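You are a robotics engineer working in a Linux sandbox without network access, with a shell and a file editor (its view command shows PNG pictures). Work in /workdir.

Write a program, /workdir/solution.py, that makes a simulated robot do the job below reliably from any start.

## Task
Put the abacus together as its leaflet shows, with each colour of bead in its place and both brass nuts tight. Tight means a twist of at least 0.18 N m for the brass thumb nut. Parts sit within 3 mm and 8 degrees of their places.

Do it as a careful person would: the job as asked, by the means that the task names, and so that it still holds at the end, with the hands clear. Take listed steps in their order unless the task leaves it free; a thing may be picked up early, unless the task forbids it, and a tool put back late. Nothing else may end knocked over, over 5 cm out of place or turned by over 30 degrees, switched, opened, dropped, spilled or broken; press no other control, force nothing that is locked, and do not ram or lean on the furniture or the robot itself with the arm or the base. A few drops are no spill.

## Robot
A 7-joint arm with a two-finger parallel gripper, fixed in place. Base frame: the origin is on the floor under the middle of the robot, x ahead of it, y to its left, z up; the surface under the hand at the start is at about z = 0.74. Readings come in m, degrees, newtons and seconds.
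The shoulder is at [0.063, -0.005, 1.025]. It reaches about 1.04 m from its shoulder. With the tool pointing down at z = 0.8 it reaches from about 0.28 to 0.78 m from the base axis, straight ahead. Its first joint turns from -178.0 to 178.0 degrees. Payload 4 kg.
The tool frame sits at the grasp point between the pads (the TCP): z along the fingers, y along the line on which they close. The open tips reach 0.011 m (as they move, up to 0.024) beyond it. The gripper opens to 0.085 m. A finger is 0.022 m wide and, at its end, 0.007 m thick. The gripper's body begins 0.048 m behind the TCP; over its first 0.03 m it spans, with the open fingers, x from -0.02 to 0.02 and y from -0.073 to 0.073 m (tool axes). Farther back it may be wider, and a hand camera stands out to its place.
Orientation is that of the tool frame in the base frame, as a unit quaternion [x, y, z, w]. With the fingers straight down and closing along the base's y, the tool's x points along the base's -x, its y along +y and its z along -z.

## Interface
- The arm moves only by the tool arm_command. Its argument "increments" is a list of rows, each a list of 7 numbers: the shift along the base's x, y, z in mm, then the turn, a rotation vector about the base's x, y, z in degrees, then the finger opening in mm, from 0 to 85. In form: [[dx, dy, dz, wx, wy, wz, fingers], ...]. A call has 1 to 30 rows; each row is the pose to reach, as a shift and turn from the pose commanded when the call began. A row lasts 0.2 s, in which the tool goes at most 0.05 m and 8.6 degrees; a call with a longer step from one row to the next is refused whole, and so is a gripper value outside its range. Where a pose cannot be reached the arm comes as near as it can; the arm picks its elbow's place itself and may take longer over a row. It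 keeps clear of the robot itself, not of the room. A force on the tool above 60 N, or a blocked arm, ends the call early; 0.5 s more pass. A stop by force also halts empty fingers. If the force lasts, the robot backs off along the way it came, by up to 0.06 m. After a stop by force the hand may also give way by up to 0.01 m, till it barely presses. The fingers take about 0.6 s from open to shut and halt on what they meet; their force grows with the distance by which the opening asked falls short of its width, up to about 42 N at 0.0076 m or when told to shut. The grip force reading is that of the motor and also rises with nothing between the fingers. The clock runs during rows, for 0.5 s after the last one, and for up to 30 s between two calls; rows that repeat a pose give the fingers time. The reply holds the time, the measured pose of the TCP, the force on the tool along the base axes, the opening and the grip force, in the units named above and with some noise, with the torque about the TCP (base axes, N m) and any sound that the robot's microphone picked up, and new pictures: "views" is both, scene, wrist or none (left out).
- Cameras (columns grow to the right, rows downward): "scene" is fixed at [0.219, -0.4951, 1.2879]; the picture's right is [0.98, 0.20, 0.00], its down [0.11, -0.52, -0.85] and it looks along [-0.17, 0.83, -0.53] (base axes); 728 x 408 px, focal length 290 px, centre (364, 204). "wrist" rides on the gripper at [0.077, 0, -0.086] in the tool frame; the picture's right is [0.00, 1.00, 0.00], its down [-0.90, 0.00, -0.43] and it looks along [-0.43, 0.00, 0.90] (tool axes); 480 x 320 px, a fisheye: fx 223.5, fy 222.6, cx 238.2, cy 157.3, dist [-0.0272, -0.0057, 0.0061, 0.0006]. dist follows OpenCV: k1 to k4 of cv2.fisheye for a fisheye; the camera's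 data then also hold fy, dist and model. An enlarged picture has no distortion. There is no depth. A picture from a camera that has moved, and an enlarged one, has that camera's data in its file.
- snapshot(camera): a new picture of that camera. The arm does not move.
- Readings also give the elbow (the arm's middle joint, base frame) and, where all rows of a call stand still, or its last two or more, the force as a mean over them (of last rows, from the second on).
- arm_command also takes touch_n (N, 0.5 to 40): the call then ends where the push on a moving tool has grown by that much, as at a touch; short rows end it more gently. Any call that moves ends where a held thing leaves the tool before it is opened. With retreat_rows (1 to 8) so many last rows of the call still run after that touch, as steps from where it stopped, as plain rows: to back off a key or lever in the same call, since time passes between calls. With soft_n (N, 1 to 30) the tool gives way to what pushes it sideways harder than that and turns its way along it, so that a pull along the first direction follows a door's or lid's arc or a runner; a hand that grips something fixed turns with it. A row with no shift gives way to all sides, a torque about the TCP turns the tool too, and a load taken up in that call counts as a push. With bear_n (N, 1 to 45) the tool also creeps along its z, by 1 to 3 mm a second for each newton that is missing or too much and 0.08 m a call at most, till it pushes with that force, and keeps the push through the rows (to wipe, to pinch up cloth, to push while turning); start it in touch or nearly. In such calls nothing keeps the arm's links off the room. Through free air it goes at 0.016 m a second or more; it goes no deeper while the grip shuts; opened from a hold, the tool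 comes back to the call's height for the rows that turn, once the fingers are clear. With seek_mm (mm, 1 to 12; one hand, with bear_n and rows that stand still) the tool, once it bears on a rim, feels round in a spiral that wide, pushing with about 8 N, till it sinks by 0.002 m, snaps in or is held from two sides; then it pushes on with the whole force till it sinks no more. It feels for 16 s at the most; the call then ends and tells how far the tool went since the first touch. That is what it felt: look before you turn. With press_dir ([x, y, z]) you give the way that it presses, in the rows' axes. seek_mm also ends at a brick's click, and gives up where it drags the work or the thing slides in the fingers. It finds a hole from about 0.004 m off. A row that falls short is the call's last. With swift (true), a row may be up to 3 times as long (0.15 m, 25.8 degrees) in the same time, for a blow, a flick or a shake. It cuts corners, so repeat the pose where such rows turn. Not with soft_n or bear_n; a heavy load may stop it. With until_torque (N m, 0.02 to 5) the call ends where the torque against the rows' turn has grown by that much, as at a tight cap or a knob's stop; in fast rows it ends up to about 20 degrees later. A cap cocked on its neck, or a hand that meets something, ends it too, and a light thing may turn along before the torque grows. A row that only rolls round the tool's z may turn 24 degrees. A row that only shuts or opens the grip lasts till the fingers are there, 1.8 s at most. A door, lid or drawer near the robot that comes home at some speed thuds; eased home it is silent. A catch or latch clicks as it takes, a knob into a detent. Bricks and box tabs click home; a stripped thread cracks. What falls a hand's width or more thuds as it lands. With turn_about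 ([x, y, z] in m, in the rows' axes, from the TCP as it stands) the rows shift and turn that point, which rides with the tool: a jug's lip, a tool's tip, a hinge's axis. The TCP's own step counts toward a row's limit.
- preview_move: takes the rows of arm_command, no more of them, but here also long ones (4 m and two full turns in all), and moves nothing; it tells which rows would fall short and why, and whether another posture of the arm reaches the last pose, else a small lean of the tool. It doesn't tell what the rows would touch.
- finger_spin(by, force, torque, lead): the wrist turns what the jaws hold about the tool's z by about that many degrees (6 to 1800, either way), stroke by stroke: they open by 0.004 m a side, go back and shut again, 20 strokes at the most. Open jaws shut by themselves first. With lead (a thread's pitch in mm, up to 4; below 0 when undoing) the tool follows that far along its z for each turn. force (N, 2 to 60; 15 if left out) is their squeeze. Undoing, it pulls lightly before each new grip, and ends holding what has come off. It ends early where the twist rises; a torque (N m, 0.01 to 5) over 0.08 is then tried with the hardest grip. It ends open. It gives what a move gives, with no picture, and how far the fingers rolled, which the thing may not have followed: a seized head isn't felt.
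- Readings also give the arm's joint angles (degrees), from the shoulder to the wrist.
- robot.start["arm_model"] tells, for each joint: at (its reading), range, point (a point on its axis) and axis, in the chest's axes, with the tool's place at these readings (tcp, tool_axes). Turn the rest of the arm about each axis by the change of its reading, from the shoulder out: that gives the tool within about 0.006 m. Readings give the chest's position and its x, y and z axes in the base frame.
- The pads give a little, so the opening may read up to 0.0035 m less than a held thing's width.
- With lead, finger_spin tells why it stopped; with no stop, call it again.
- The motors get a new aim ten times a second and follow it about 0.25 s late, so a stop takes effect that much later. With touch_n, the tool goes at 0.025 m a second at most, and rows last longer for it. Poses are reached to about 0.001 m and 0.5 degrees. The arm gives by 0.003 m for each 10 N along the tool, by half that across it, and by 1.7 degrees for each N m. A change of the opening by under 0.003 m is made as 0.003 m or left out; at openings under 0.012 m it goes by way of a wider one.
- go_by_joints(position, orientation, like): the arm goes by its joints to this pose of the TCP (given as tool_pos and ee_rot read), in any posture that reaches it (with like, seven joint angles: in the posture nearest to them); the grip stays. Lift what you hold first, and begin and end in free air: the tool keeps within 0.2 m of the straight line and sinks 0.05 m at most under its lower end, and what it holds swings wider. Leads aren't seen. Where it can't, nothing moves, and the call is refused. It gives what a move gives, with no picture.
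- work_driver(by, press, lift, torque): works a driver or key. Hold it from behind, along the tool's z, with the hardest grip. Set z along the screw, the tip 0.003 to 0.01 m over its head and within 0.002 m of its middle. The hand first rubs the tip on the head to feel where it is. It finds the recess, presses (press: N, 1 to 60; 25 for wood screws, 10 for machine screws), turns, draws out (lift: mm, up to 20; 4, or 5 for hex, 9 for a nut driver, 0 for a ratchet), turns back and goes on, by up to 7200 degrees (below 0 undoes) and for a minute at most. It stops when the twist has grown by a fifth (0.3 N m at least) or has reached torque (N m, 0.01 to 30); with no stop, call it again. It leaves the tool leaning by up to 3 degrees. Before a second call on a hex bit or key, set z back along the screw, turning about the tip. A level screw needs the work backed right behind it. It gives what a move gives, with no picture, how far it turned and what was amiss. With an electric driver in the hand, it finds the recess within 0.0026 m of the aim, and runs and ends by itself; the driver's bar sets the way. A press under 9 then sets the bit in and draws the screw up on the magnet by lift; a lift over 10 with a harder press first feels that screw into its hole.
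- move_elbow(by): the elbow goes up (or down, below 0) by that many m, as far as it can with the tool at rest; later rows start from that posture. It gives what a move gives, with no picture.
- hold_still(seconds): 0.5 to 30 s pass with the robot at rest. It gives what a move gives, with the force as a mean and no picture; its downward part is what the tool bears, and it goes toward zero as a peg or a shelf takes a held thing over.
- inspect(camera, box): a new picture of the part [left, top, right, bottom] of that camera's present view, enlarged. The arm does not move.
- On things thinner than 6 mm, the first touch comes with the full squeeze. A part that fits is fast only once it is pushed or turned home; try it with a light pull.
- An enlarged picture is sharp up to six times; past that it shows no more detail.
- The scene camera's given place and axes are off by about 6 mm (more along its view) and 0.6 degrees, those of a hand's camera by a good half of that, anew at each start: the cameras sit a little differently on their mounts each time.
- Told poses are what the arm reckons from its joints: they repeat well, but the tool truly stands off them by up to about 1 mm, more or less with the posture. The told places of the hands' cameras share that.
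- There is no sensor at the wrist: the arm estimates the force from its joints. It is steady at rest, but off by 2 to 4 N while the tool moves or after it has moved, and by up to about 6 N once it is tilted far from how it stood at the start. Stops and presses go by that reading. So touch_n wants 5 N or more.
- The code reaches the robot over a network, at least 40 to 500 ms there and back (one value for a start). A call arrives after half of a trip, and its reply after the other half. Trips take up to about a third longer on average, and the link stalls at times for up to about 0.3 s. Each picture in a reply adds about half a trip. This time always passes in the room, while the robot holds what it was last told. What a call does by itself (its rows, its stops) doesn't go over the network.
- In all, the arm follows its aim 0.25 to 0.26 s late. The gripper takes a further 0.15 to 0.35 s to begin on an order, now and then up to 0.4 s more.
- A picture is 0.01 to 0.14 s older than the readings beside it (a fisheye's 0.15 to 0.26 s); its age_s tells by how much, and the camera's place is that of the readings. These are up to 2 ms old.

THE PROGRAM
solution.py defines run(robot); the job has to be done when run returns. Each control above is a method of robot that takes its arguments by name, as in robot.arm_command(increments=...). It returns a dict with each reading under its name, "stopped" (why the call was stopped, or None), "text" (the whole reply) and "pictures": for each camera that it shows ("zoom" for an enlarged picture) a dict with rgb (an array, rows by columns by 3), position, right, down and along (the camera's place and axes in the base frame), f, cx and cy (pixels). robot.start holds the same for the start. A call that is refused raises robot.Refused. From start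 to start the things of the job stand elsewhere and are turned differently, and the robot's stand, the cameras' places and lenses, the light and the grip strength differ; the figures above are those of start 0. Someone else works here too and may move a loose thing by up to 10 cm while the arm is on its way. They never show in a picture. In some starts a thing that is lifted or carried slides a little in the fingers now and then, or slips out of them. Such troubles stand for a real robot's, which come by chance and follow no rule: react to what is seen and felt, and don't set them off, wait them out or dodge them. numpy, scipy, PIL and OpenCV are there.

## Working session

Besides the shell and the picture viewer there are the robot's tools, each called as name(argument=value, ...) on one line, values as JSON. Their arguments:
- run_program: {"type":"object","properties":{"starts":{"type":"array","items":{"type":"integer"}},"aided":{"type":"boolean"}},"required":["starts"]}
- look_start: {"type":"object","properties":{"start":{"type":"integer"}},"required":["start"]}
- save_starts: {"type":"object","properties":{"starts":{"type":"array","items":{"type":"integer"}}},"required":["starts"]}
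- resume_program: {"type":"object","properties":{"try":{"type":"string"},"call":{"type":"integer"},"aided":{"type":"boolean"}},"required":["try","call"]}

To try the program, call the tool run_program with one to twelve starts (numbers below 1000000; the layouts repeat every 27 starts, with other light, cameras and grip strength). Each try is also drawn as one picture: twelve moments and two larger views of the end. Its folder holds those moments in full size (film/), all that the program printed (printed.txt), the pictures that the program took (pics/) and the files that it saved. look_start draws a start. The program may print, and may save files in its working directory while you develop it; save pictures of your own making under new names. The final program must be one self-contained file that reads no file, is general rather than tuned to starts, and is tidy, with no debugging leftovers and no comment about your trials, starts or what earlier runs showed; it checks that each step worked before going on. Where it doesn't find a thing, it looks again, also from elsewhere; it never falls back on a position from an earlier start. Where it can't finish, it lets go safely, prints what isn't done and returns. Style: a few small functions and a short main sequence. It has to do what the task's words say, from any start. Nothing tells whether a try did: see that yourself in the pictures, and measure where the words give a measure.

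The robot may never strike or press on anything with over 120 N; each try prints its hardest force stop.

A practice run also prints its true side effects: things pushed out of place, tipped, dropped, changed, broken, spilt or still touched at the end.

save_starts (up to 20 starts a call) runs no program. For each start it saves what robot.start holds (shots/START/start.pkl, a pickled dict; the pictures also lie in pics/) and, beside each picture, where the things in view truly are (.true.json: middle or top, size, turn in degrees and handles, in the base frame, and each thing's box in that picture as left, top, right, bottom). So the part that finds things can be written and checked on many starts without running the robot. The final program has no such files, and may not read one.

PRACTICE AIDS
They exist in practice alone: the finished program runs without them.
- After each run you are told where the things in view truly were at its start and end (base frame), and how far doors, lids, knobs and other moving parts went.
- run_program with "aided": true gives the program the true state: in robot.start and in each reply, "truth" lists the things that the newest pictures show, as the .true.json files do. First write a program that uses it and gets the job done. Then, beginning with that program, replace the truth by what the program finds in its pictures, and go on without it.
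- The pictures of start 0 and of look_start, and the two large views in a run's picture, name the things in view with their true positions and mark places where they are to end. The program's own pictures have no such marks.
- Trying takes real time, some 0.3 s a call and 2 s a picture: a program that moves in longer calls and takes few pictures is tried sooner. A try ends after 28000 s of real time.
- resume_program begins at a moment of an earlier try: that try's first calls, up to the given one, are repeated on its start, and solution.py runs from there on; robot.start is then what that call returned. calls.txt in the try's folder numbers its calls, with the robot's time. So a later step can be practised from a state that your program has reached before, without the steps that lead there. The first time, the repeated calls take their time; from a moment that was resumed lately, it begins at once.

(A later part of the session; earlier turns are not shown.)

```bash
cd /workdir && sh build.sh && wc -l final.py solution.py && cat build.sh && cat rep.py
```

```text
 1020 final.py
 1089 solution.py
 2109 total
cd /workdir; cat src/[a-z]_*.py > final.py
if [ "$1" = final ]; then cp final.py solution.py; else cat final.py "$@" dev/debug.py > solution.py; fi
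python3 -c "import ast;ast.parse(open('/workdir/solution.py').read())"
"""compact report of runs"""
import sys,glob,re,numpy as np
num=lambda s:[float(x) for x in re.findall(r'-?\d+\.?\d*',s)]
for d in sorted(sum((glob.glob(f'/workdir/runs/{a}*') for a in sys.argv[1:]),[]),key=lambda s:int(s.split('start')[-1])):
    L=open(d+'/dbg.txt').read().replace('top bar','bar').split('\n'); o=[]
    for k in ('pinpoint','track_frame','check_load','is_fitted'):
        v=sorted(int(float(l.split()[3])*100) for l in L if re.match(r'  v\d+ '+k,l)); o.append(f'{k[:5]} '+','.join(map(str,v[:3])))
    P=[l for l in L if l.startswith('  plan')]
    room=[num(l.split('room')[1])[0] for l in P]; pit=sorted({int(num(l.split('pitch')[1])[0]) for l in P})
    print(d.split('/')[-1],'stock',sum(l.startswith('  stock') for l in L),'plans',len(P),*o,'room',min(room),'pitch',pit[0],pit[-1],L[-2][:9])
    cur=''
    for l in L:
        if l.startswith('INSTALL'): cur=l[8:]
        if l.startswith('!! T') and 'together' not in l: print('  ',cur,l[17:])
        if 'left the tool' in l: print('   LOST',l.split(' err')[0].strip())
        if 'check_load' in l and l.startswith('  v'):
            x=num(l.split(' d ')[1].split('inhand')[0])
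            if max(map(abs,x[:3]))>2.2 or max(map(abs,x[3:]))>3: print('   slide',cur,l.split()[0],l.split()[3],*[round(a) for a in x])
    s=''
    for l in L:
        if l.startswith('INSTALL nut'): s+='\n   nut'
        elif s and 'rolled' in l: s+=f" z{num(l.split('[')[1])[2]-900:.1f}/{num(l.split('rolled')[1])[0]:.0f}"+('T' if 'torque asked' in l else '' if '## None' in l else l.split('##')[1].split('[')[0][-22:])
        elif s and 'start_thread' in l and 'force on' in l: s+=f" touch{num(l.split('[')[1])[2]-900:.1f}"
        elif s and 'check_load nut' in l: s+=' in '+','.join(f'{a:.1f}' for a in num(l.split('inhand')[1].split('onframe')[0])[:5:2])
        elif s and 'is_fitted nut' in l: s+=' seen '+','.join(f'{a:.1f}' for a in num(l.split(' d ')[1])[:3])
    print(s[1:])
```

```bash
cd /workdir && cat src/a_geom.py src/b_shapes.py
```

```text
"""Puts the abacus together: lower beads, beam, red beads, top bar and both thumb nuts.

Things are found and measured by matching their outlines to the edges in wrist pictures.
Lengths are in mm, angles in degrees; a pose is a 4x4 matrix, in the base frame unless noted.
"""
from contextlib import suppress
from dataclasses import dataclass, replace
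from functools import partial
from itertools import product
from typing import Callable

import cv2
import numpy as np
from numpy.linalg import inv, norm
from scipy import fft
from scipy.optimize import least_squares
from scipy.spatial.transform import Rotation

TABLE, MAT_TOP = 740.0, 748.5
SHOULDER = np.array([60.0, 0.0, 1025.0])
UPPER_ARM, FOREARM, HAND = 421.0, 314.0, 309.5
TRAVEL_Z, SURVEY_Z = 1040.0, 1110.0

# The frame: places along its row, and heights over its foot.
RODS, STUDS = (-50, 0, 50), (-98, 98)
BASE_TOP, LEDGE, POST_TOP, ROD_TOP, STUD_TOP = 32, 132, 188, 202, 210

PLAY = 11    # how much wider than a part the fingers open
# The twist (N m) asked of each run of strokes; the last ones allow for pads that slip early.
NUT_TORQUES = (0.3, 0.3, 0.3, 0.3, 0.27, 0.25, 0.25, 0.23)


class Trouble(Exception):
    """A step has failed."""


class Lost(Trouble):
    """A part has left the fingers."""


# ---------------------------------------------------------------- geometry

def pose(at=(0, 0, 0), turn=(0, 0, 0)):
    m = np.eye(4)
    m[:3, :3] = cv2.Rodrigues(np.radians(turn))[0]
    m[:3, 3] = at
    return m


def yawed(angle):
    return pose(turn=(0, 0, angle))


def raised(m, by):
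    return pose((0, 0, by)) @ m


def backed(tool, by):
    return tool @ pose((0, 0, -by))


def moved(m, points):
    return np.asarray(points) @ m[:3, :3].T + m[:3, 3]


def unit(vectors):
    return vectors / (norm(vectors, axis=-1, keepdims=True) + 1e-12)


def turn_of(m):
    return Rotation.from_matrix(m[:3, :3]).as_rotvec(degrees=True)


def tilt_of(m):
    return np.degrees(np.arccos(np.clip(m[2, 2], -1, 1)))


def distance(a, b):
    return norm(a[:3, 3] - b[:3, 3])


def angle_between(a, b):
    return norm(turn_of(a @ inv(b)))


def levelled(m):
    """The pose without its tilt, if that is slight."""
    if tilt_of(m) > 5:
        return m
    return pose(m[:3, 3], (0, 0, np.degrees(np.arctan2(m[1, 0], m[0, 0]))))


DOWN = pose(turn=(180, 0, 0))


def from_polar(azimuth, radius, z, lean=0, cant=0, roll=0):
    """Tool pose about the arm's first joint; lean points the fingers outward, roll 0 has the camera outside."""
    column = pose((*SHOULDER[:2], 0), (0, 0, azimuth))
    return column @ pose((radius, 0, z), (cant, -lean, 0)) @ yawed(roll) @ DOWN


def to_polar(m):
    x, y = m[:2, 3] - SHOULDER[:2]
    azimuth = np.degrees(np.arctan2(y, x))
    local = yawed(-azimuth) @ m
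    lean, cant = unit(local[:2, 2]) * tilt_of(local @ DOWN)
    upright = pose(turn=(-cant, lean, 0)) @ local
    roll = np.degrees(np.arctan2(upright[1, 0], upright[0, 0]))
    return np.array([azimuth, np.hypot(x, y), m[2, 3], lean, cant, roll])


def curve(start, targets, step):
    """Tool poses from target to target, curving round the arm's base."""
    path = [start]
    for target in targets:
        a, b = to_polar(path[-1]), to_polar(target)
        swing, out, up, lean, cant, roll = b - a
        length = norm([np.radians(swing) * max(a[1], b[1]), out, up])
        angle = abs(swing + roll) + 0.5 * abs(swing) + np.hypot(lean, cant)
        path += [from_polar(*p) for p in np.linspace(a, b, int(max(length / step, angle / 7.5)) + 2)[1:]]
    return path[1:] + path[-1:]


def can_reach(tool, spare=7):
    """Whether the arm gets there, elbow up, with its wrist neither straight nor at its stop."""
    wrist = moved(tool, (0, 0, -HAND)) - SHOULDER
    stretch, hinge = norm(wrist), np.cross((0, 0, 1), wrist)
    if not 280 < stretch < UPPER_ARM + FOREARM - spare:
        return False
    droop = np.degrees(np.arccos((FOREARM ** 2 + stretch ** 2 - UPPER_ARM ** 2) / (2 * FOREARM * stretch)))
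    forearm = moved(pose(turn=droop * unit(hinge)), unit(wrist))
    return 10 < np.degrees(np.arccos(min(1, forearm @ tool[:3, 2]))) < 112


def within_reach(polar):
    """The tool pose at these polar coordinates, leaned outward as far as the arm needs."""
    for extra in range(60):
        m = from_polar(*np.add(polar, [0, 0, 0, extra, 0, 0]))
        if can_reach(m, spare=15):
            return m
    raise Trouble("a place is out of reach")


def aloft(tool):
    return within_reach(to_polar(raised(tool, TRAVEL_Z - tool[2, 3])))


# ---------------------------------------------------------------- shapes
# An outline is an array of rows (point, direction) in the thing's own frame, as seen from `eye`.
# A solid is (pose of its middle, half sizes, is_round): a box or an upright cylinder.

UPRIGHTS = [(pose((x, 0, 0)), half, is_round) for places, half, is_round in (
    (RODS, (3, 3, ROD_TOP), True), (STUDS, (3, 3, STUD_TOP), True),
    (STUDS, (6, 6, POST_TOP), True), (STUDS, (10, 11, LEDGE), False)) for x in places]


def solid_of(thing):
    return thing.pose, thing.shape.half, thing.shape.is_round


def gap(solid, points):
    """Distance from the solid to each point, negative inside."""
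    at, half, is_round = solid
    local = abs(moved(inv(at), points))
    beyond = local - half
    if is_round:
        beyond = np.stack([norm(local[..., :2], axis=-1) - half[0], beyond[..., 2]], axis=-1)
    return norm(np.maximum(beyond, 0), axis=-1) + np.minimum(beyond.max(-1), 0)


def line(a, b, n):
    a, b = np.array(a, float), np.array(b, float)
    return np.hstack([np.linspace(a, b, 2 * n + 1)[1::2], np.tile(unit(b - a), (n, 1))])


def arc(eye, x, z, radius, n, side="all"):
    middle = np.arctan2(eye[1], eye[0] - x) + np.pi * (side == "far")
    a = middle + np.linspace(-1, 1, 2 * n + 1)[1::2] * (np.pi if side == "all" else 1.45)
    return np.c_[x + radius * np.cos(a), radius * np.sin(a), np.full(n, z), -np.sin(a), np.cos(a), np.zeros(n)]


def shaft(eye, x, low, high, radius, n):
    middle = np.arctan2(eye[1], eye[0] - x)
    spread = np.arccos(min(1, radius / np.hypot(eye[1], eye[0] - x)))
    sides = [(x + radius * np.cos(a), radius * np.sin(a)) for a in (middle - spread, middle + spread)]
    return np.vstack([line((*side, low), (*side, high), n) for side in sides])


def slab(eye, length, width, low, high, n, m):
    edges = []
    for s in (-1, 1):
        z = low if s * eye[1] > width else high
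        edges.append(line((2 - length, s * width, z), (length - 2, s * width, z), n))
        z = low if s * eye[0] > length else high
        edges.append(line((s * length, 2 - width, z), (s * length, width - 2, z), m))
    return np.vstack(edges)


def barrel(eye, profile, n):
    """Silhouette of a convex turned part with the given (height, radius) corners."""
    z, radius = np.transpose(profile)
    level = unit(np.cross(eye, (0, 0, 1)))
    a = np.linspace(0, 2 * np.pi, 65) + 0.05
    normals = np.c_[np.cos(a), np.sin(a)] @ (level, unit(np.cross(eye, level)))
    normals += np.multiply(eye, radius.max() / norm(eye) ** 2)
    outward = norm(normals[:, :2], axis=1, keepdims=True)
    corner = (outward * radius + normals[:, 2:] * z).argmax(1)
    rim = np.c_[normals[:, :2] / outward * radius[corner, None], z[corner]]
    length = np.r_[0, np.cumsum(norm(np.cross(np.diff(rim, axis=0), eye), axis=1))]
    ends = np.transpose([np.interp(np.linspace(0, length[-1], 3 * n + 1), length, axis) for axis in rim.T])
    return np.c_[(ends[1::3] + ends[2::3]) / 2, unit(ends[2::3] - ends[1::3])]


def bead_outline(eye):
    return np.vstack([barrel(eye, [(-10, 4.8), (-2.5, 21), (2.5, 21), (10, 4.8)], 48), arc(eye, 0, 9, 3.5, 20)])


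def nut_outline(eye):
    if eye[2] > 0:
        face = [arc(eye, 0, 8, 10.9, 36)]
    else:
        face = [arc(eye, 0, -8, 12, 20), arc(eye, 0, -8, 3.1, 16)]
    return np.vstack([barrel(eye, [(-8, 12), (-7, 12.9), (4.5, 12.9), (8, 10.9)], 32), *face])


def bar_outline(eye, end_hole):
    holes = [arc(eye, x, 8, 3.25, 10) for x in RODS] + [arc(eye, x, 8, end_hole, 14) for x in STUDS]
    return np.vstack([slab(eye, 116, 12, -8, 8, 30, 5)] + holes)


def frame_outline(eye, fitted=()):
    """The frame and its bars, as far as its uprights and the fitted parts leave them in sight."""
    edges = [slab(eye, 124.3, 42.1, 6, 30.3, 20, 12)]
    for x in RODS:
        edges += [shaft(eye, x, BASE_TOP, ROD_TOP - 8, 3, 20), arc(eye, x, ROD_TOP, 1.3, 4, "far")]
    for x in STUDS:
        edges += [shaft(eye, x, LEDGE, POST_TOP - 4, 6, 8), shaft(eye, x, POST_TOP, STUD_TOP - 1, 3, 8),
                  arc(eye, x, STUD_TOP, 2.1, 8, "far")]
    for bar in (part for part in fitted if not part.shape.is_round):
        edges.append(bar.shape.outline(eye - bar.pose[:3, 3]) + np.r_[bar.pose[:3, 3], 0, 0, 0])
    edges = np.vstack(edges)
    rays = edges[:, None, :3] + unit(eye - edges[:, None, :3]) * np.arange(2, 200, 4)[:, None]
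    solids = UPRIGHTS + [solid_of(part) for part in fitted]
    return edges[np.min([gap(solid, rays).min(1) for solid in solids], axis=0) > -0.5]


def mat_outline(eye):
    return slab(eye, 374, 166, 0, 0, 120, 60)


@dataclass(frozen=True)
class Shape:
    name: str
    outline: Callable
    half: tuple            # half of its length, width and height
    scan_z: float          # own height of the edges by which it is sought from above
    origin_z: float        # height of its origin over the mat
    is_round: bool = False

    @property
    def width(self):
        return 2 * self.half[1]


BEAD = Shape("bead", bead_outline, (21, 21, 10), 0, 10, True)
NUT = Shape("nut", nut_outline, (13, 13, 8), 8, 8, True)
BEAM = Shape("beam", partial(bar_outline, end_hole=6.3), (116, 12, 8), 8, 8)
TOP_BAR = Shape("top bar", partial(bar_outline, end_hole=3.2), (116, 12, 8), 8, 8)
FRAME = Shape("frame", frame_outline, (125, 42.5, BASE_TOP), 30.3, 0)
MAT = Shape("mat", mat_outline, (374, 166, 0), 0, 0)


@dataclass(eq=False)
class Thing:
    shape: Shape
    pose: np.ndarray
    score: float = 0       # share of its outline that the picture shows
    colour: str = ""

    @property
    def name(self):
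        return f"{self.colour} {self.shape.name}".strip()


def fingertip(opening):
    """How far the fingers reach beyond the TCP."""
    return np.sqrt(57.15 ** 2 - (opening / 2 - 5.1) ** 2) - 32.2


def hand_spheres(opening):
    """The hand as rows (x, y, z, radius) in the tool frame."""
    y, tip = opening / 2, fingertip(opening)
    finger = [(x, y + dy, tip, 0) for x in (-11, 0, 11) for dy in (0, 7)]
    finger += [(x, y + 6.5, tip - dz, 6.5) for x in (-5, 5) for dz in (10, 21, 32)]
    finger += [(0, y + 17, tip - 50, 15), (0, y / 2 + 36, -50, 15), (0, 52, -72, 17),
               (0, 14, -67, 22), (58, 24, -145, 23)]
    body = [(80, 0, -95, 20), (55, 0, -108, 12), (-38, 0, -88, 20), (-38, 0, -105, 20)]
    body += [(0, 0, z, 40 if z > -220 else 48) for z in range(-115, -330, -30)]
    return np.vstack([finger, np.multiply(finger, (1, -1, 1, 1)), body])
```

```bash
cd /workdir && cat src/e_arm.py src/f_task.py
```

```text
# ---------------------------------------------------------------- the arm

class Arm:
    def __init__(self, robot):
        self.robot, self.fingers, self.mount = robot, 85, np.eye(4)
        self.held = None    # the part between the fingers, with its pose in the tool frame
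        self.note(robot.start)
        self.lens = robot.snapshot(camera="wrist")["pictures"]["wrist"]
        self.eye = inv(self.tool) @ camera_pose(self.lens)

    def note(self, reply):
        turn = Rotation.from_quat(reply["ee_rot"]).as_rotvec(degrees=True)
        self.tool = pose(np.multiply(reply["tool_pos"], 1000), turn)
        self.opening = reply["opening"] * 1000
        return reply

    def follow(self, path, **options):
        """Goes through the poses; False if the arm was stopped or fell short."""
        for first in range(0, len(path), 30):
            stage = path[first:first + 30]
            rows = [[*(m - self.tool)[:3, 3], *turn_of(m @ inv(self.tool)), self.fingers] for m in stage]
            stopped = self.note(self.robot.arm_command(increments=np.array(rows).tolist(), **options))["stopped"]
            if self.held and (self.opening < 10 or "left the tool" in str(stopped)):
                self.let_go()
                raise Lost("a part slipped out of the fingers")
            if stopped or distance(self.tool, stage[-1]) > 10 or angle_between(self.tool, stage[-1]) > 5:
                return False
        return True

    def go(self, *targets, step=35):
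        if not self.follow(curve(self.tool, targets, step)):
            raise Trouble("the arm was stopped on its way")

    def feel(self, target, force=8, step=4):
        """Goes slowly to the target; False if it met something on the way."""
        return self.follow(curve(self.tool, [target], step), touch_n=force)

    def travel(self, target):
        """Goes to the target at a height that clears everything on the desk."""
        self.go(*[aloft(m) for m in (self.tool, target) if m[2, 3] < TRAVEL_Z - 5], target)

    def settle(self, target):
        """Comes down on the target anew until it is met closely; the motors ignore small corrections."""
        for _ in range(6):
            self.go(raised(target, 5) @ yawed(1.5), target)
            if norm((target - self.tool)[:2, 3]) < 0.4 and angle_between(target, self.tool) < 0.25:
                return

    def unfold(self):
        """Rises and takes up a plain posture: elbow up, camera outside."""
        self.follow([raised(self.tool, z) for z in np.linspace(0, SURVEY_Z - self.tool[2, 3], 10)[1:]])
        azimuth = float(np.clip(to_polar(self.tool)[0], 0, 70))
        target = from_polar(azimuth, 400, SURVEY_Z, 14)
        self.note(self.robot.go_by_joints(position=(target[:3, 3] / 1000).tolist(),
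                                          orientation=Rotation.from_matrix(target[:3, :3]).as_quat().tolist(),
                                          like=[azimuth, 15, 0, 80, 0, 70, 0]))

    def grip(self, part, hold):
        self.fingers = 0
        self.follow([self.tool] * 3)
        self.held = replace(part, pose=inv(hold))
        if abs(self.opening - part.shape.width) > 3:
            self.let_go()
            raise Trouble(f"the fingers missed the {part.name}")

    def let_go(self):
        self.fingers, self.held = self.held.shape.width + PLAY, None
        self.follow([self.tool] * 3)

    def spin(self, angle, torque):
        """Turns a nut by strokes, ending open with the wrist in mid range; returns the reply."""
        self.fingers, self.held = NUT.width + PLAY, None
        reply = self.note(self.robot.finger_spin(by=angle, force=15, torque=torque, lead=1.0))
        back = np.linspace(0, reply["joint angles"][-1], 12)
        self.follow([self.tool] * 3 + [self.tool @ yawed(roll) for roll in back])
        return reply

    def inspect(self, centre, half):
        """A view of a square of the wrist picture, without what the fingers hide."""
        half = int(np.clip(half, 36, 128))
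        u, v = np.clip(centre, half, np.array(self.lens["rgb"].shape[1::-1]) - half).astype(int).tolist()
        reply = self.robot.inspect(camera="wrist", box=[u - half, v - half, u + half, v + half])
        view = View(reply["pictures"]["zoom"], self.mount)
        y, tip = self.opening / 2, fingertip(self.opening)
        profile = (y, tip), (y + 9, tip), (y + 32, tip - 45), (70, -60), (10, -60)
        for side in (-1, 1):
            view.hide(moved(self.tool, [(x, side * y, z) for x in (-12, 12) for y, z in profile]))
        return view

    def look(self, at, radius):
        """A view of the surroundings of a pose."""
        ray = (inv(self.tool @ self.eye) @ at)[:3, 3]
        angle = np.arctan2(norm(ray[:2]), ray[2]) * ray[:2] / norm(ray[:2])
        f, cx, cy = (self.lens[k] for k in ("f", "cx", "cy"))
        return self.inspect(f * angle + (cx, cy), f * np.arctan(radius / norm(ray)))

    def look_ahead(self):
        return self.inspect((self.lens["cx"], 0), 110)

    def look_closely(self, part):
        return self.look(part.pose, 38) if part.shape.is_round else self.inspect((self.lens["cx"], 0), 128)

    def overlook(self, at, roll=0, lean=14, z=TRAVEL_Z):
        """Goes to where a pose shows in the free part of the picture."""
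        tool = from_polar(*to_polar(at)[:2], z, lean, 0, roll)
        camera = tool @ self.eye
        ray = camera[:3, :3] @ (0, -0.2, 1)
        hit = camera[:3, 3] + ray * (at[2, 3] - camera[2, 3]) / ray[2]
        polar = to_polar(pose(at[:3, 3] - hit) @ tool)
        polar[1] = np.clip(polar[1], 320, 820)
        self.travel(within_reach(polar))

    def check_load(self):
        """Measures how the held part sits between the fingers."""
        shape, guess = self.held.shape, replace(self.held, pose=self.tool @ self.held.pose)
        pads = pose(moved(inv(self.held.pose), (0, 0, fingertip(self.opening) - 6)))
        swings = range(-30, 31, 10) if shape.is_round else range(-12, 13)
        variants = [pads @ pose(turn=(0, swing, 0)) @ inv(pads) for swing in swings]
        found = measure(self.look_closely(guess), guess, (4, 2, 3, 2, 8, 1), 7, variants)
        if found.score < 0.6 or abs(self.opening - shape.width) > 4:
            raise Trouble(f"the {shape.name} sits badly in the fingers")
        self.held = replace(found, pose=inv(self.tool) @ found.pose)


# ---------------------------------------------------------------- what lies on the desk

# Where the hand stands for a survey: azimuth, radius and lean.
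STATIONS = [(72, 400, 14), (48, 400, 14), (24, 400, 14), (0, 400, 14),
            (0, 550, 28), (20, 550, 28), (40, 550, 28), (58, 520, 25)]
SURVEY_SHIFTS = [(0, 0, 0), (-11, 70, -4), (10, -50, 0), (-24, 130, 0)]


class Desk:
    def __init__(self, arm):
        self.arm, self.surveys = arm, 0
        self.mat = self.frame = None
        self.loose = []     # parts that lie about
        self.fitted = []    # parts on the frame, with their poses in its coordinates

    def survey(self):
        """Looks over the whole desk, from other places each time."""
        shift = SURVEY_SHIFTS[self.surveys % len(SURVEY_SHIFTS)]
        self.surveys += 1
        views = []
        for azimuth, radius, lean in np.add(STATIONS, shift):
            self.arm.travel(within_reach([azimuth, radius, SURVEY_Z, lean, 0, 0]))
            views.append(self.arm.look_ahead())
        return views

    def explore(self):
        """Finds the mat, the frame and the parts, and calibrates the camera on the frame."""
        views = self.find_frame()
        for roll in (135, 45, -45, -135):
            self.arm.overlook(raised(self.frame.pose, 160), roll, lean=0, z=TRAVEL_Z + 15)
            views.append(self.arm.look_ahead())
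        sights = [(view, measure(view, self.frame, (5, 5, 3, 0.5, 0.5, 2), 10)) for view in views]
        sightings = [(view, view.matches(frame, 2)) for view, frame in sights if frame.score > 0.65]
        for tolerance in (8, 2, 0.7):
            spread = (5, 5, 0, 0, 0, 2, 3, 3, 3, 0.4, 0.4, 0.4)
            self.frame.pose, change = solve(self.frame.pose, spread, sightings, tolerance)
            self.arm.mount[:] = self.arm.mount @ change
        self.find_mat(views)
        self.take_stock(views)

    def find_mat(self, views):
        mats = scan(views, MAT, 3.5, 0.3, 1)
        if not mats:
            raise Trouble("the mat is not to be seen")
        self.mat = mats[0]
        if moved(inv(self.mat.pose), SHOULDER)[1] > 0:
            self.mat.pose = self.mat.pose @ yawed(180)
        for reach in (5, 3):
            sightings = [(view, view.matches(self.mat, reach)) for view in views]
            self.mat.pose, _ = solve(self.mat.pose, (5, 5, 0, 0, 0, 1), sightings, reach / 2)

    def frame_shape(self, *added):
        return replace(FRAME, outline=partial(frame_outline, fitted=[*self.fitted, *added]))

    def find_frame(self):
        """Surveys the desk until the frame is found; returns the views."""
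        for _ in range(3):
            views = self.survey()
            found = [measure(view, guess, (5, 5, 0, 0, 0, 2), 8)
                     for guess in scan(views, self.frame_shape(), 3, 0.3, 4)
                     for view in views if view.trace(guess)[3].mean() > 0.8]
            best = max(found, key=lambda t: t.score, default=None)
            if best and best.score > 0.68:
                self.frame = best
                return views
        raise Trouble("the frame is not to be seen")

    def track_frame(self, view, *added):
        """Measures the frame anew; False if it is not about where it was."""
        found = measure(view, replace(self.frame, shape=self.frame_shape(*added)), (3, 3, 0, 0, 0, 1), 4)
        if found.score > 0.68:
            self.frame = found
        return found.score > 0.68

    def take_stock(self, views, thorough=False):
        """Adds the loose parts that the views show to the known ones, and returns them."""
        def is_loose(part):
            x, y, z = moved(inv(self.frame.pose), part.pose[:3, 3])
            on_a_rod = min(np.hypot(x - rod, y) for rod in RODS) < 18
            off_mat = abs(moved(inv(self.mat.pose), part.pose[:3, 3])) - MAT.half
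            return not on_a_rod and -12 < z < 55 and off_mat[0] < 160 and off_mat[1] < 200

        seen = [part for view in views for part in spot(view, thorough) if is_loose(part)]
        seen = distinct(sorted(seen, key=lambda part: -part.score))
        self.loose = distinct(seen + self.loose)
        return seen

    def find(self, wanted):
        """A loose part like the wanted one, as seen just now from right above it."""
        def nearest(parts, at):
            alike = [t for t in parts if t.name == wanted.name]
            return min(alike, key=lambda t: distance(t.pose, at) + 1000 * (t.score < 0.8), default=None)

        for thorough in (False, True):
            if thorough:
                self.take_stock(self.survey(), thorough)
            while guess := nearest(self.loose, self.frame.pose):
                self.loose.remove(guess)
                self.arm.overlook(guess.pose)
                if part := nearest(self.take_stock([self.arm.look(guess.pose, 160)], thorough), guess.pose):
                    return part
        raise Trouble(f"no {wanted.name} is to be seen")

    def frame_solids(self):
        solids = [(np.eye(4), FRAME.half, False)] + UPRIGHTS + [solid_of(part) for part in self.fitted]
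        return [(self.frame.pose @ at, *size) for at, *size in solids]

    def fixtures(self, part):
        """The frame, and what has to be reckoned with around the mat and the part: the leaflet and walls."""
        x, y, _ = moved(inv(self.mat.pose), part.pose[:3, 3])
        leaflet = pose((0, max(MAT.half[1], y + 30), 0), (-30, 0, 0))
        walls = [yawed(-90 * side) @ pose((0, max(MAT.half[0] + 150, side * x + 30), 0)) for side in (-1, 1)]
        bounds = [(self.mat.pose @ at @ pose((0, 100, 0)), (600, 100, 400), False) for at in (leaflet, *walls)]
        return self.frame_solids() + bounds

    def obstacles(self, part, within=260):
        return self.fixtures(part) + [solid_of(t) for t in self.loose if 15 < distance(t.pose, part.pose) < within]

    def plan_grip(self, part, tried):
        """Turns the part's axes so that it is best gripped across y, and returns the hold."""
        width = part.shape.width
        headings = [part.pose @ yawed(a) for a in range(0, 360, 15 if part.shape.is_round else 180)]
        options = [(cost, heading, hold) for cost, hold in holds(part.shape) for heading in headings]
        tools = np.array([heading @ hold for _, heading, hold in options])
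        ground = [(pose((0, 0, TABLE - 50)), (2000, 2000, 50), False),
                  (raised(self.mat.pose, -20), np.add(MAT.half, (1, 1, 20)), False)]
        costs = awkwardness(tools, width + PLAY, self.obstacles(part)) + [option[0] for option in options]
        headroom = clearance(tools, width + PLAY, ground) + fingertip(width + PLAY) - fingertip(width)
        costs += np.where(headroom > -10, 6 * np.maximum(1.2 - headroom, 0), np.inf)
        costs += 0.4 * norm(tools[:, :3, 1] - self.arm.tool[:3, 1], axis=1)
        for tool in tried:
            costs += 3 * (distance(tool, part.pose) < 40) * (tools[:, :3, 1] @ tool[:3, 1] > 0.9)
        _, part.pose, hold = options[cheapest(costs)]
        return hold
```

```bash
cd /workdir && cat src/g_steps.py src/d_plan.py
```

```text
# ---------------------------------------------------------------- the steps

def close_in(desk, part, tried):
    """Hovers over a part and measures it until the hand stands right for the best hold; returns that."""
    arm, in_vain = desk.arm, list(tried)
    part.pose = levelled(part.pose)
    hold = desk.plan_grip(part, in_vain)
    for _ in range(3):
        tried.append(part.pose @ hold)
        arm.travel(backed(part.pose @ hold, 35))
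        seen = pinpoint(arm.look_closely(part), part)
        if seen.score < 0.65:
            break
        part.pose = levelled(seen.pose)
        hold = desk.plan_grip(part, in_vain)
        if angle_between(part.pose @ hold, arm.tool) < 20 and distance(part.pose @ hold, arm.tool) < 55:
            return hold
    raise Trouble(f"the {part.name} does not lie as it was seen")


def pick_up(desk, wanted, tried):
    """Lifts a part like the wanted one, avoiding the grips that were tried in vain."""
    arm = desk.arm
    arm.fingers = wanted.shape.width + PLAY
    part = desk.find(wanted)
    hold = close_in(desk, part, tried)
    arm.go(backed(part.pose @ hold, 22))
    arm.feel(part.pose @ hold)
    if distance(arm.tool, part.pose @ hold) > 3:
        raise Trouble(f"the fingers did not get around the {part.name}")
    arm.grip(part, hold)
    desk.loose.remove(part)
    arm.go(raised(arm.tool, 45), step=15)
    if not is_handy(part.shape, hold):
        raise Trouble(f"the {part.name} needs a better grip")


def free_spot(desk):
    """Where to lay the held part: clear of others, within easy reach, and slanted so that it falls flat."""
    shape, hold = desk.arm.held.shape, inv(desk.arm.held.pose)
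    slant = pose(turn=(0, pitch_of(hold) - np.clip(pitch_of(hold), -30, 50), 0))
    spots = [desk.mat.pose @ pose((x, y, shape.origin_z), (0, 0, yaw)) @ slant
             for x, y, yaw in product(range(-300, 301, 30), range(-120, 121, 30), range(0, 360, 45))
             if (np.abs((x, y)) + abs(yawed(yaw)[:2, 0]) * shape.half[0] < MAT.half[:2]).all()]
    solids = desk.obstacles(desk.mat, np.inf)
    _, radius, _, lean, _, _ = np.transpose([to_polar(tool) for tool in spots @ hold])
    costs = awkwardness(spots @ hold, shape.width + PLAY, solids) + abs(radius - 520) / 50 + abs(lean) / 10
    return spots[cheapest(costs - np.minimum(leeway(spots, shape, solids), 30))]


def put_down(desk):
    """Lays what is still between the fingers on the mat."""
    arm, part = desk.arm, desk.arm.held
    if part:
        spot = free_spot(desk)
        arm.travel(raised(spot @ inv(part.pose), 30))
        arm.feel(raised(spot @ inv(part.pose), -1), step=2)
        arm.let_go()
        arm.go(backed(arm.tool, 30), step=10)
        desk.loose.append(replace(part, pose=spot, score=1))


def carry_near(desk):
    """Takes the lifted part toward the frame, staying low over the mat as far as there is room."""
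    arm, solids = desk.arm, desk.fixtures(desk.mat)
    here, there = to_polar(arm.tool), to_polar(desk.frame.pose)
    way = [from_polar(*place, *here[2:]) for place in np.linspace(here[:2], there[:2], 30)]
    room = np.minimum(clearance(way, arm.opening, solids), leeway(way @ arm.held.pose, arm.held.shape, solids))
    free = np.cumprod((room > 25) & [can_reach(tool) for tool in way]).sum()
    if free > 3:
        arm.go(way[free - 1])


def lookout(desk, tool, side=1):
    """A pose near a tool pose over the row from which the camera sees the rods past the fingers."""
    inward = np.sign(moved(inv(desk.frame.pose), SHOULDER)[1]) * desk.frame.pose[:3, 1]
    ahead = np.cross((0, 0, 1), tool[:3, 1])
    return aloft(pose(side * 55 * inward - 35 * ahead) @ tool)


def line_up(desk, x, height):
    """Brings the held part to that place over the row."""
    arm, shape = desk.arm, desk.arm.held.shape
    places = [pose((x, 0, height), (0, 0, spin)) for spin in (0, 180)]
    for _ in range(3):
        tools = [desk.frame.pose @ place @ inv(arm.held.pose) for place in places]
        best = cheapest(awkwardness(tools, arm.opening, desk.frame_solids()))
        arm.travel(lookout(desk, tools[best]))
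        view = arm.look_ahead()
        view.hide(moved(arm.tool @ arm.held.pose, list(product(*[(-h, h) for h in shape.half]))))
        if desk.track_frame(view):
            arm.go(raised(desk.frame.pose @ places[best] @ inv(arm.held.pose), 20))
            arm.check_load()
            (arm.go if shape is BEAD else arm.settle)(desk.frame.pose @ places[best] @ inv(arm.held.pose))
            return
        desk.find_frame()
    raise Trouble("the frame does not stay where it is")


def slide_on(desk, part):
    """Threads the held bead or bar, guides it down as far as the hand can follow, and lets go."""
    arm, shape, (x, _, seat) = desk.arm, part.shape, part.pose[:3, 3]
    entry = (ROD_TOP if shape is BEAD else STUD_TOP) + shape.half[2] + 4
    threaded = max(seat + 0.5, POST_TOP + 3)
    for _ in range(4):
        line_up(desk, x, entry)
        start = arm.tool
        arm.feel(raised(start, threaded - entry))
        arm.check_load()
        place = inv(desk.frame.pose) @ arm.tool @ arm.held.pose
        if norm(place[:3, 3] - (x, 0, threaded)) < 4 and tilt_of(place) < (10 if shape is BEAD else 2):
            way = [raised(arm.tool, -depth) for depth in np.arange(threaded - seat)]
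            free = np.cumprod(clearance(way, shape.width + PLAY, desk.frame_solids()) > 4).sum()
            if free > 2:
                arm.feel(way[free - 1])
            arm.let_go()
            arm.go(raised(start, 10), step=20)
            return
        arm.go(raised(start, 20), step=8)
    raise Trouble(f"the {part.name} does not go on")


def start_thread(desk, nut):
    """Sets the held nut on its stud and gives it the first turns."""
    arm = desk.arm
    line_up(desk, nut.pose[0, 3], STUD_TOP + NUT.half[2] + 4)
    if not is_handy(NUT, inv(arm.held.pose)):
        raise Trouble("the nut has shifted in the fingers")
    arm.feel(raised(arm.tool, -8), force=6, step=1.2)
    arm.spin(540, NUT_TORQUES[0])


def is_fitted(desk, part):
    """Whether a part is seen at its place on the frame."""
    arm, expected = desk.arm, replace(part, pose=desk.frame.pose @ part.pose)
    tool = min((expected.pose @ yawed(spin) @ DOWN for spin in (0, 180)), key=lambda m: abs(to_polar(m)[5]))
    for side in (1, -1):
        arm.travel(lookout(desk, tool, side))
        view = arm.look(expected.pose, 50) if part.shape.is_round else arm.look_ahead()
        found = measure(view, expected, (2, 2, 6, 2, 2, 1), 3, [pose((0, 0, z)) for z in (0, -20, 20)])
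        if found.score > 0.45 and distance(found.pose, expected.pose) < 9:
            return True
    return False


def tighten(desk, nut):
    """Turns a started nut until it has run down and bears the twist; False if it is gone from its stud."""
    arm, rolled = desk.arm, 0
    if not desk.track_frame(arm.look_ahead(), nut):
        desk.find_frame()
    azimuth, radius, z = to_polar(desk.frame.pose @ nut.pose)[:3]
    grip = from_polar(azimuth, radius, z - 2.4 + fingertip(NUT.width))
    arm.travel(raised(grip, 25))
    if not arm.feel(grip, force=15):
        raise Trouble("the fingers do not get around the nut")
    for torque in NUT_TORQUES:
        arm.settle(grip)
        reply = arm.spin(720, torque)
        rolled += reply["fingers rolled"]
        if "nothing" in str(reply["stopped"]):
            return False
        if "rose to the torque" in str(reply["stopped"]) and rolled > 900:
            return True
    raise Trouble("a nut does not get tight")


def install(desk, part):
    """Puts one part in its place, starting over if it is missed, moved or lost on the way."""
    tried = []
    for _ in range(8):
        try:
            pick_up(desk, part, tried)
            carry_near(desk)
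            (start_thread if part.shape is NUT else slide_on)(desk, part)
        except Trouble as trouble:
            print(f"Trying again: {trouble}.")
            with suppress(Lost):
                put_down(desk)
        if is_fitted(desk, part) and (part.shape is not NUT or tighten(desk, part)):
            desk.fitted.append(part)
            return
    raise Trouble(f"a {part.name} did not get to its place")


def leaflet():
    """The parts in the order of assembly, each with its pose on the frame."""
    def part(shape, x, bottom, colour=""):
        return Thing(shape, pose((x, 0, bottom + shape.half[2])), colour=colour)

    lower = [part(BEAD, x, BASE_TOP + 20 * layer, colour)
             for layer in range(4) for x, colour in zip(RODS, ("brown", "yellow", "brown"))]
    upper = [part(BEAD, x, LEDGE + 16, "red") for x in RODS]
    nuts = [part(NUT, x, POST_TOP + 16) for x in STUDS]
    return [*lower, part(BEAM, 0, LEDGE), *upper, part(TOP_BAR, 0, POST_TOP), *nuts]


def run(robot):
    arm = Arm(robot)
    desk, parts = Desk(arm), leaflet()
    try:
        arm.unfold()
        desk.explore()
        for part in parts:
            install(desk, part)
        print("The abacus is together and both nuts are tight.")
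    except (Trouble, robot.Refused) as trouble:
        print(f"Stopped: {trouble}. Not done:", ", ".join(part.name for part in parts[len(desk.fitted):]))
        with suppress(Trouble, robot.Refused):
            put_down(desk)
    with suppress(Trouble, robot.Refused):
        arm.go(aloft(arm.tool))
# ---------------------------------------------------------------- room for the hand

def clearance(tools, opening, solids):
    """For each tool pose, the least distance between the hand or forearm and the solids."""
    tools, spheres = np.array(tools), hand_spheres(opening)
    hand = np.einsum("nij,kj->nki", tools[:, :3, :3], spheres[:, :3]) + tools[:, None, :3, 3]
    forearm = hand[:, -1:] + (SHOULDER - hand[:, -1:]) * np.linspace(0.06, 0.4, 6)[:, None]
    centres, radii = np.hstack([hand, forearm]), np.r_[spheres[:, 3], [48] * 6]
    return np.min([(gap(solid, centres) - radii).min(1) for solid in solids], axis=0)


def leeway(places, shape, solids):
    """For each pose of a part, about the least distance between it and the solids."""
    spine = np.outer(np.linspace(-1, 1, 13), (shape.half[0] - shape.half[1], 0, 0))
    spines = np.array([moved(place, spine) for place in places])
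    return np.min([gap(solid, spines).min(1) for solid in solids], axis=0) - shape.half[1]


def awkwardness(tools, opening, solids):
    """A cost for each tool pose that grows as the hand gets cramped or the arm nears its limits."""
    rolls = np.array([abs(to_polar(tool)[5]) for tool in tools])
    room = clearance(tools, opening, solids)
    cost = 8 * np.exp(-np.maximum(room, 0) / 5) - 2 * np.minimum(room, 0) + 0.3 * (rolls / 90) ** 2
    return np.where((rolls < 145) & [can_reach(tool) for tool in tools], cost, np.inf)


def cheapest(costs):
    if np.isinf(costs.min()):
        raise Trouble("a place is out of reach")
    return costs.argmin()


def holds(shape):
    """Ways to grip a part across its y axis, as (cost, tool pose in the part's frame)."""
    pitches = range(-30, 151 if shape is NUT else 81, 10)
    slides, offsets = ([0], (-5, 0, 5)) if shape.is_round else (range(-90, 91, 15), [0])
    for pitch, slide, offset, short in product(pitches, slides, offsets, (0, 1.5, 3, 4.5)):
        depth = shape.half[2] - 2.5 - short - fingertip(shape.width)
        hold = pose((slide, 0, 0), (0, -pitch, 0)) @ DOWN @ pose((offset, 0, depth))
        cost = abs(pitch) / 15 + abs(slide) / 25 + abs(offset) / 10 + short * 0.4
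        yield cost + 4 * (not is_handy(shape, hold)), hold


def pitch_of(hold):
    """How far the tool is pitched from the part's axis; above 0 the camera is uppermost."""
    return np.degrees(np.arctan2(hold[2, 0], -hold[2, 2]))


def is_handy(shape, hold):
    """Whether a part that is held like this can be mounted without taking it anew."""
    if shape is NUT:
        return abs(pitch_of(hold)) < 2 and norm(hold[:2, 3]) < 2 and hold[2, 3] < fingertip(NUT.width) - 2
    return -15 < pitch_of(hold) < 35


def distinct(things):
    """The things without those that overlap an earlier one."""
    kept = []
    for thing in things:
        if all(min(gap(solid_of(thing), k.pose[:3, 3]), gap(solid_of(k), thing.pose[:3, 3])) > 8 for k in kept):
            kept.append(thing)
    return kept
```

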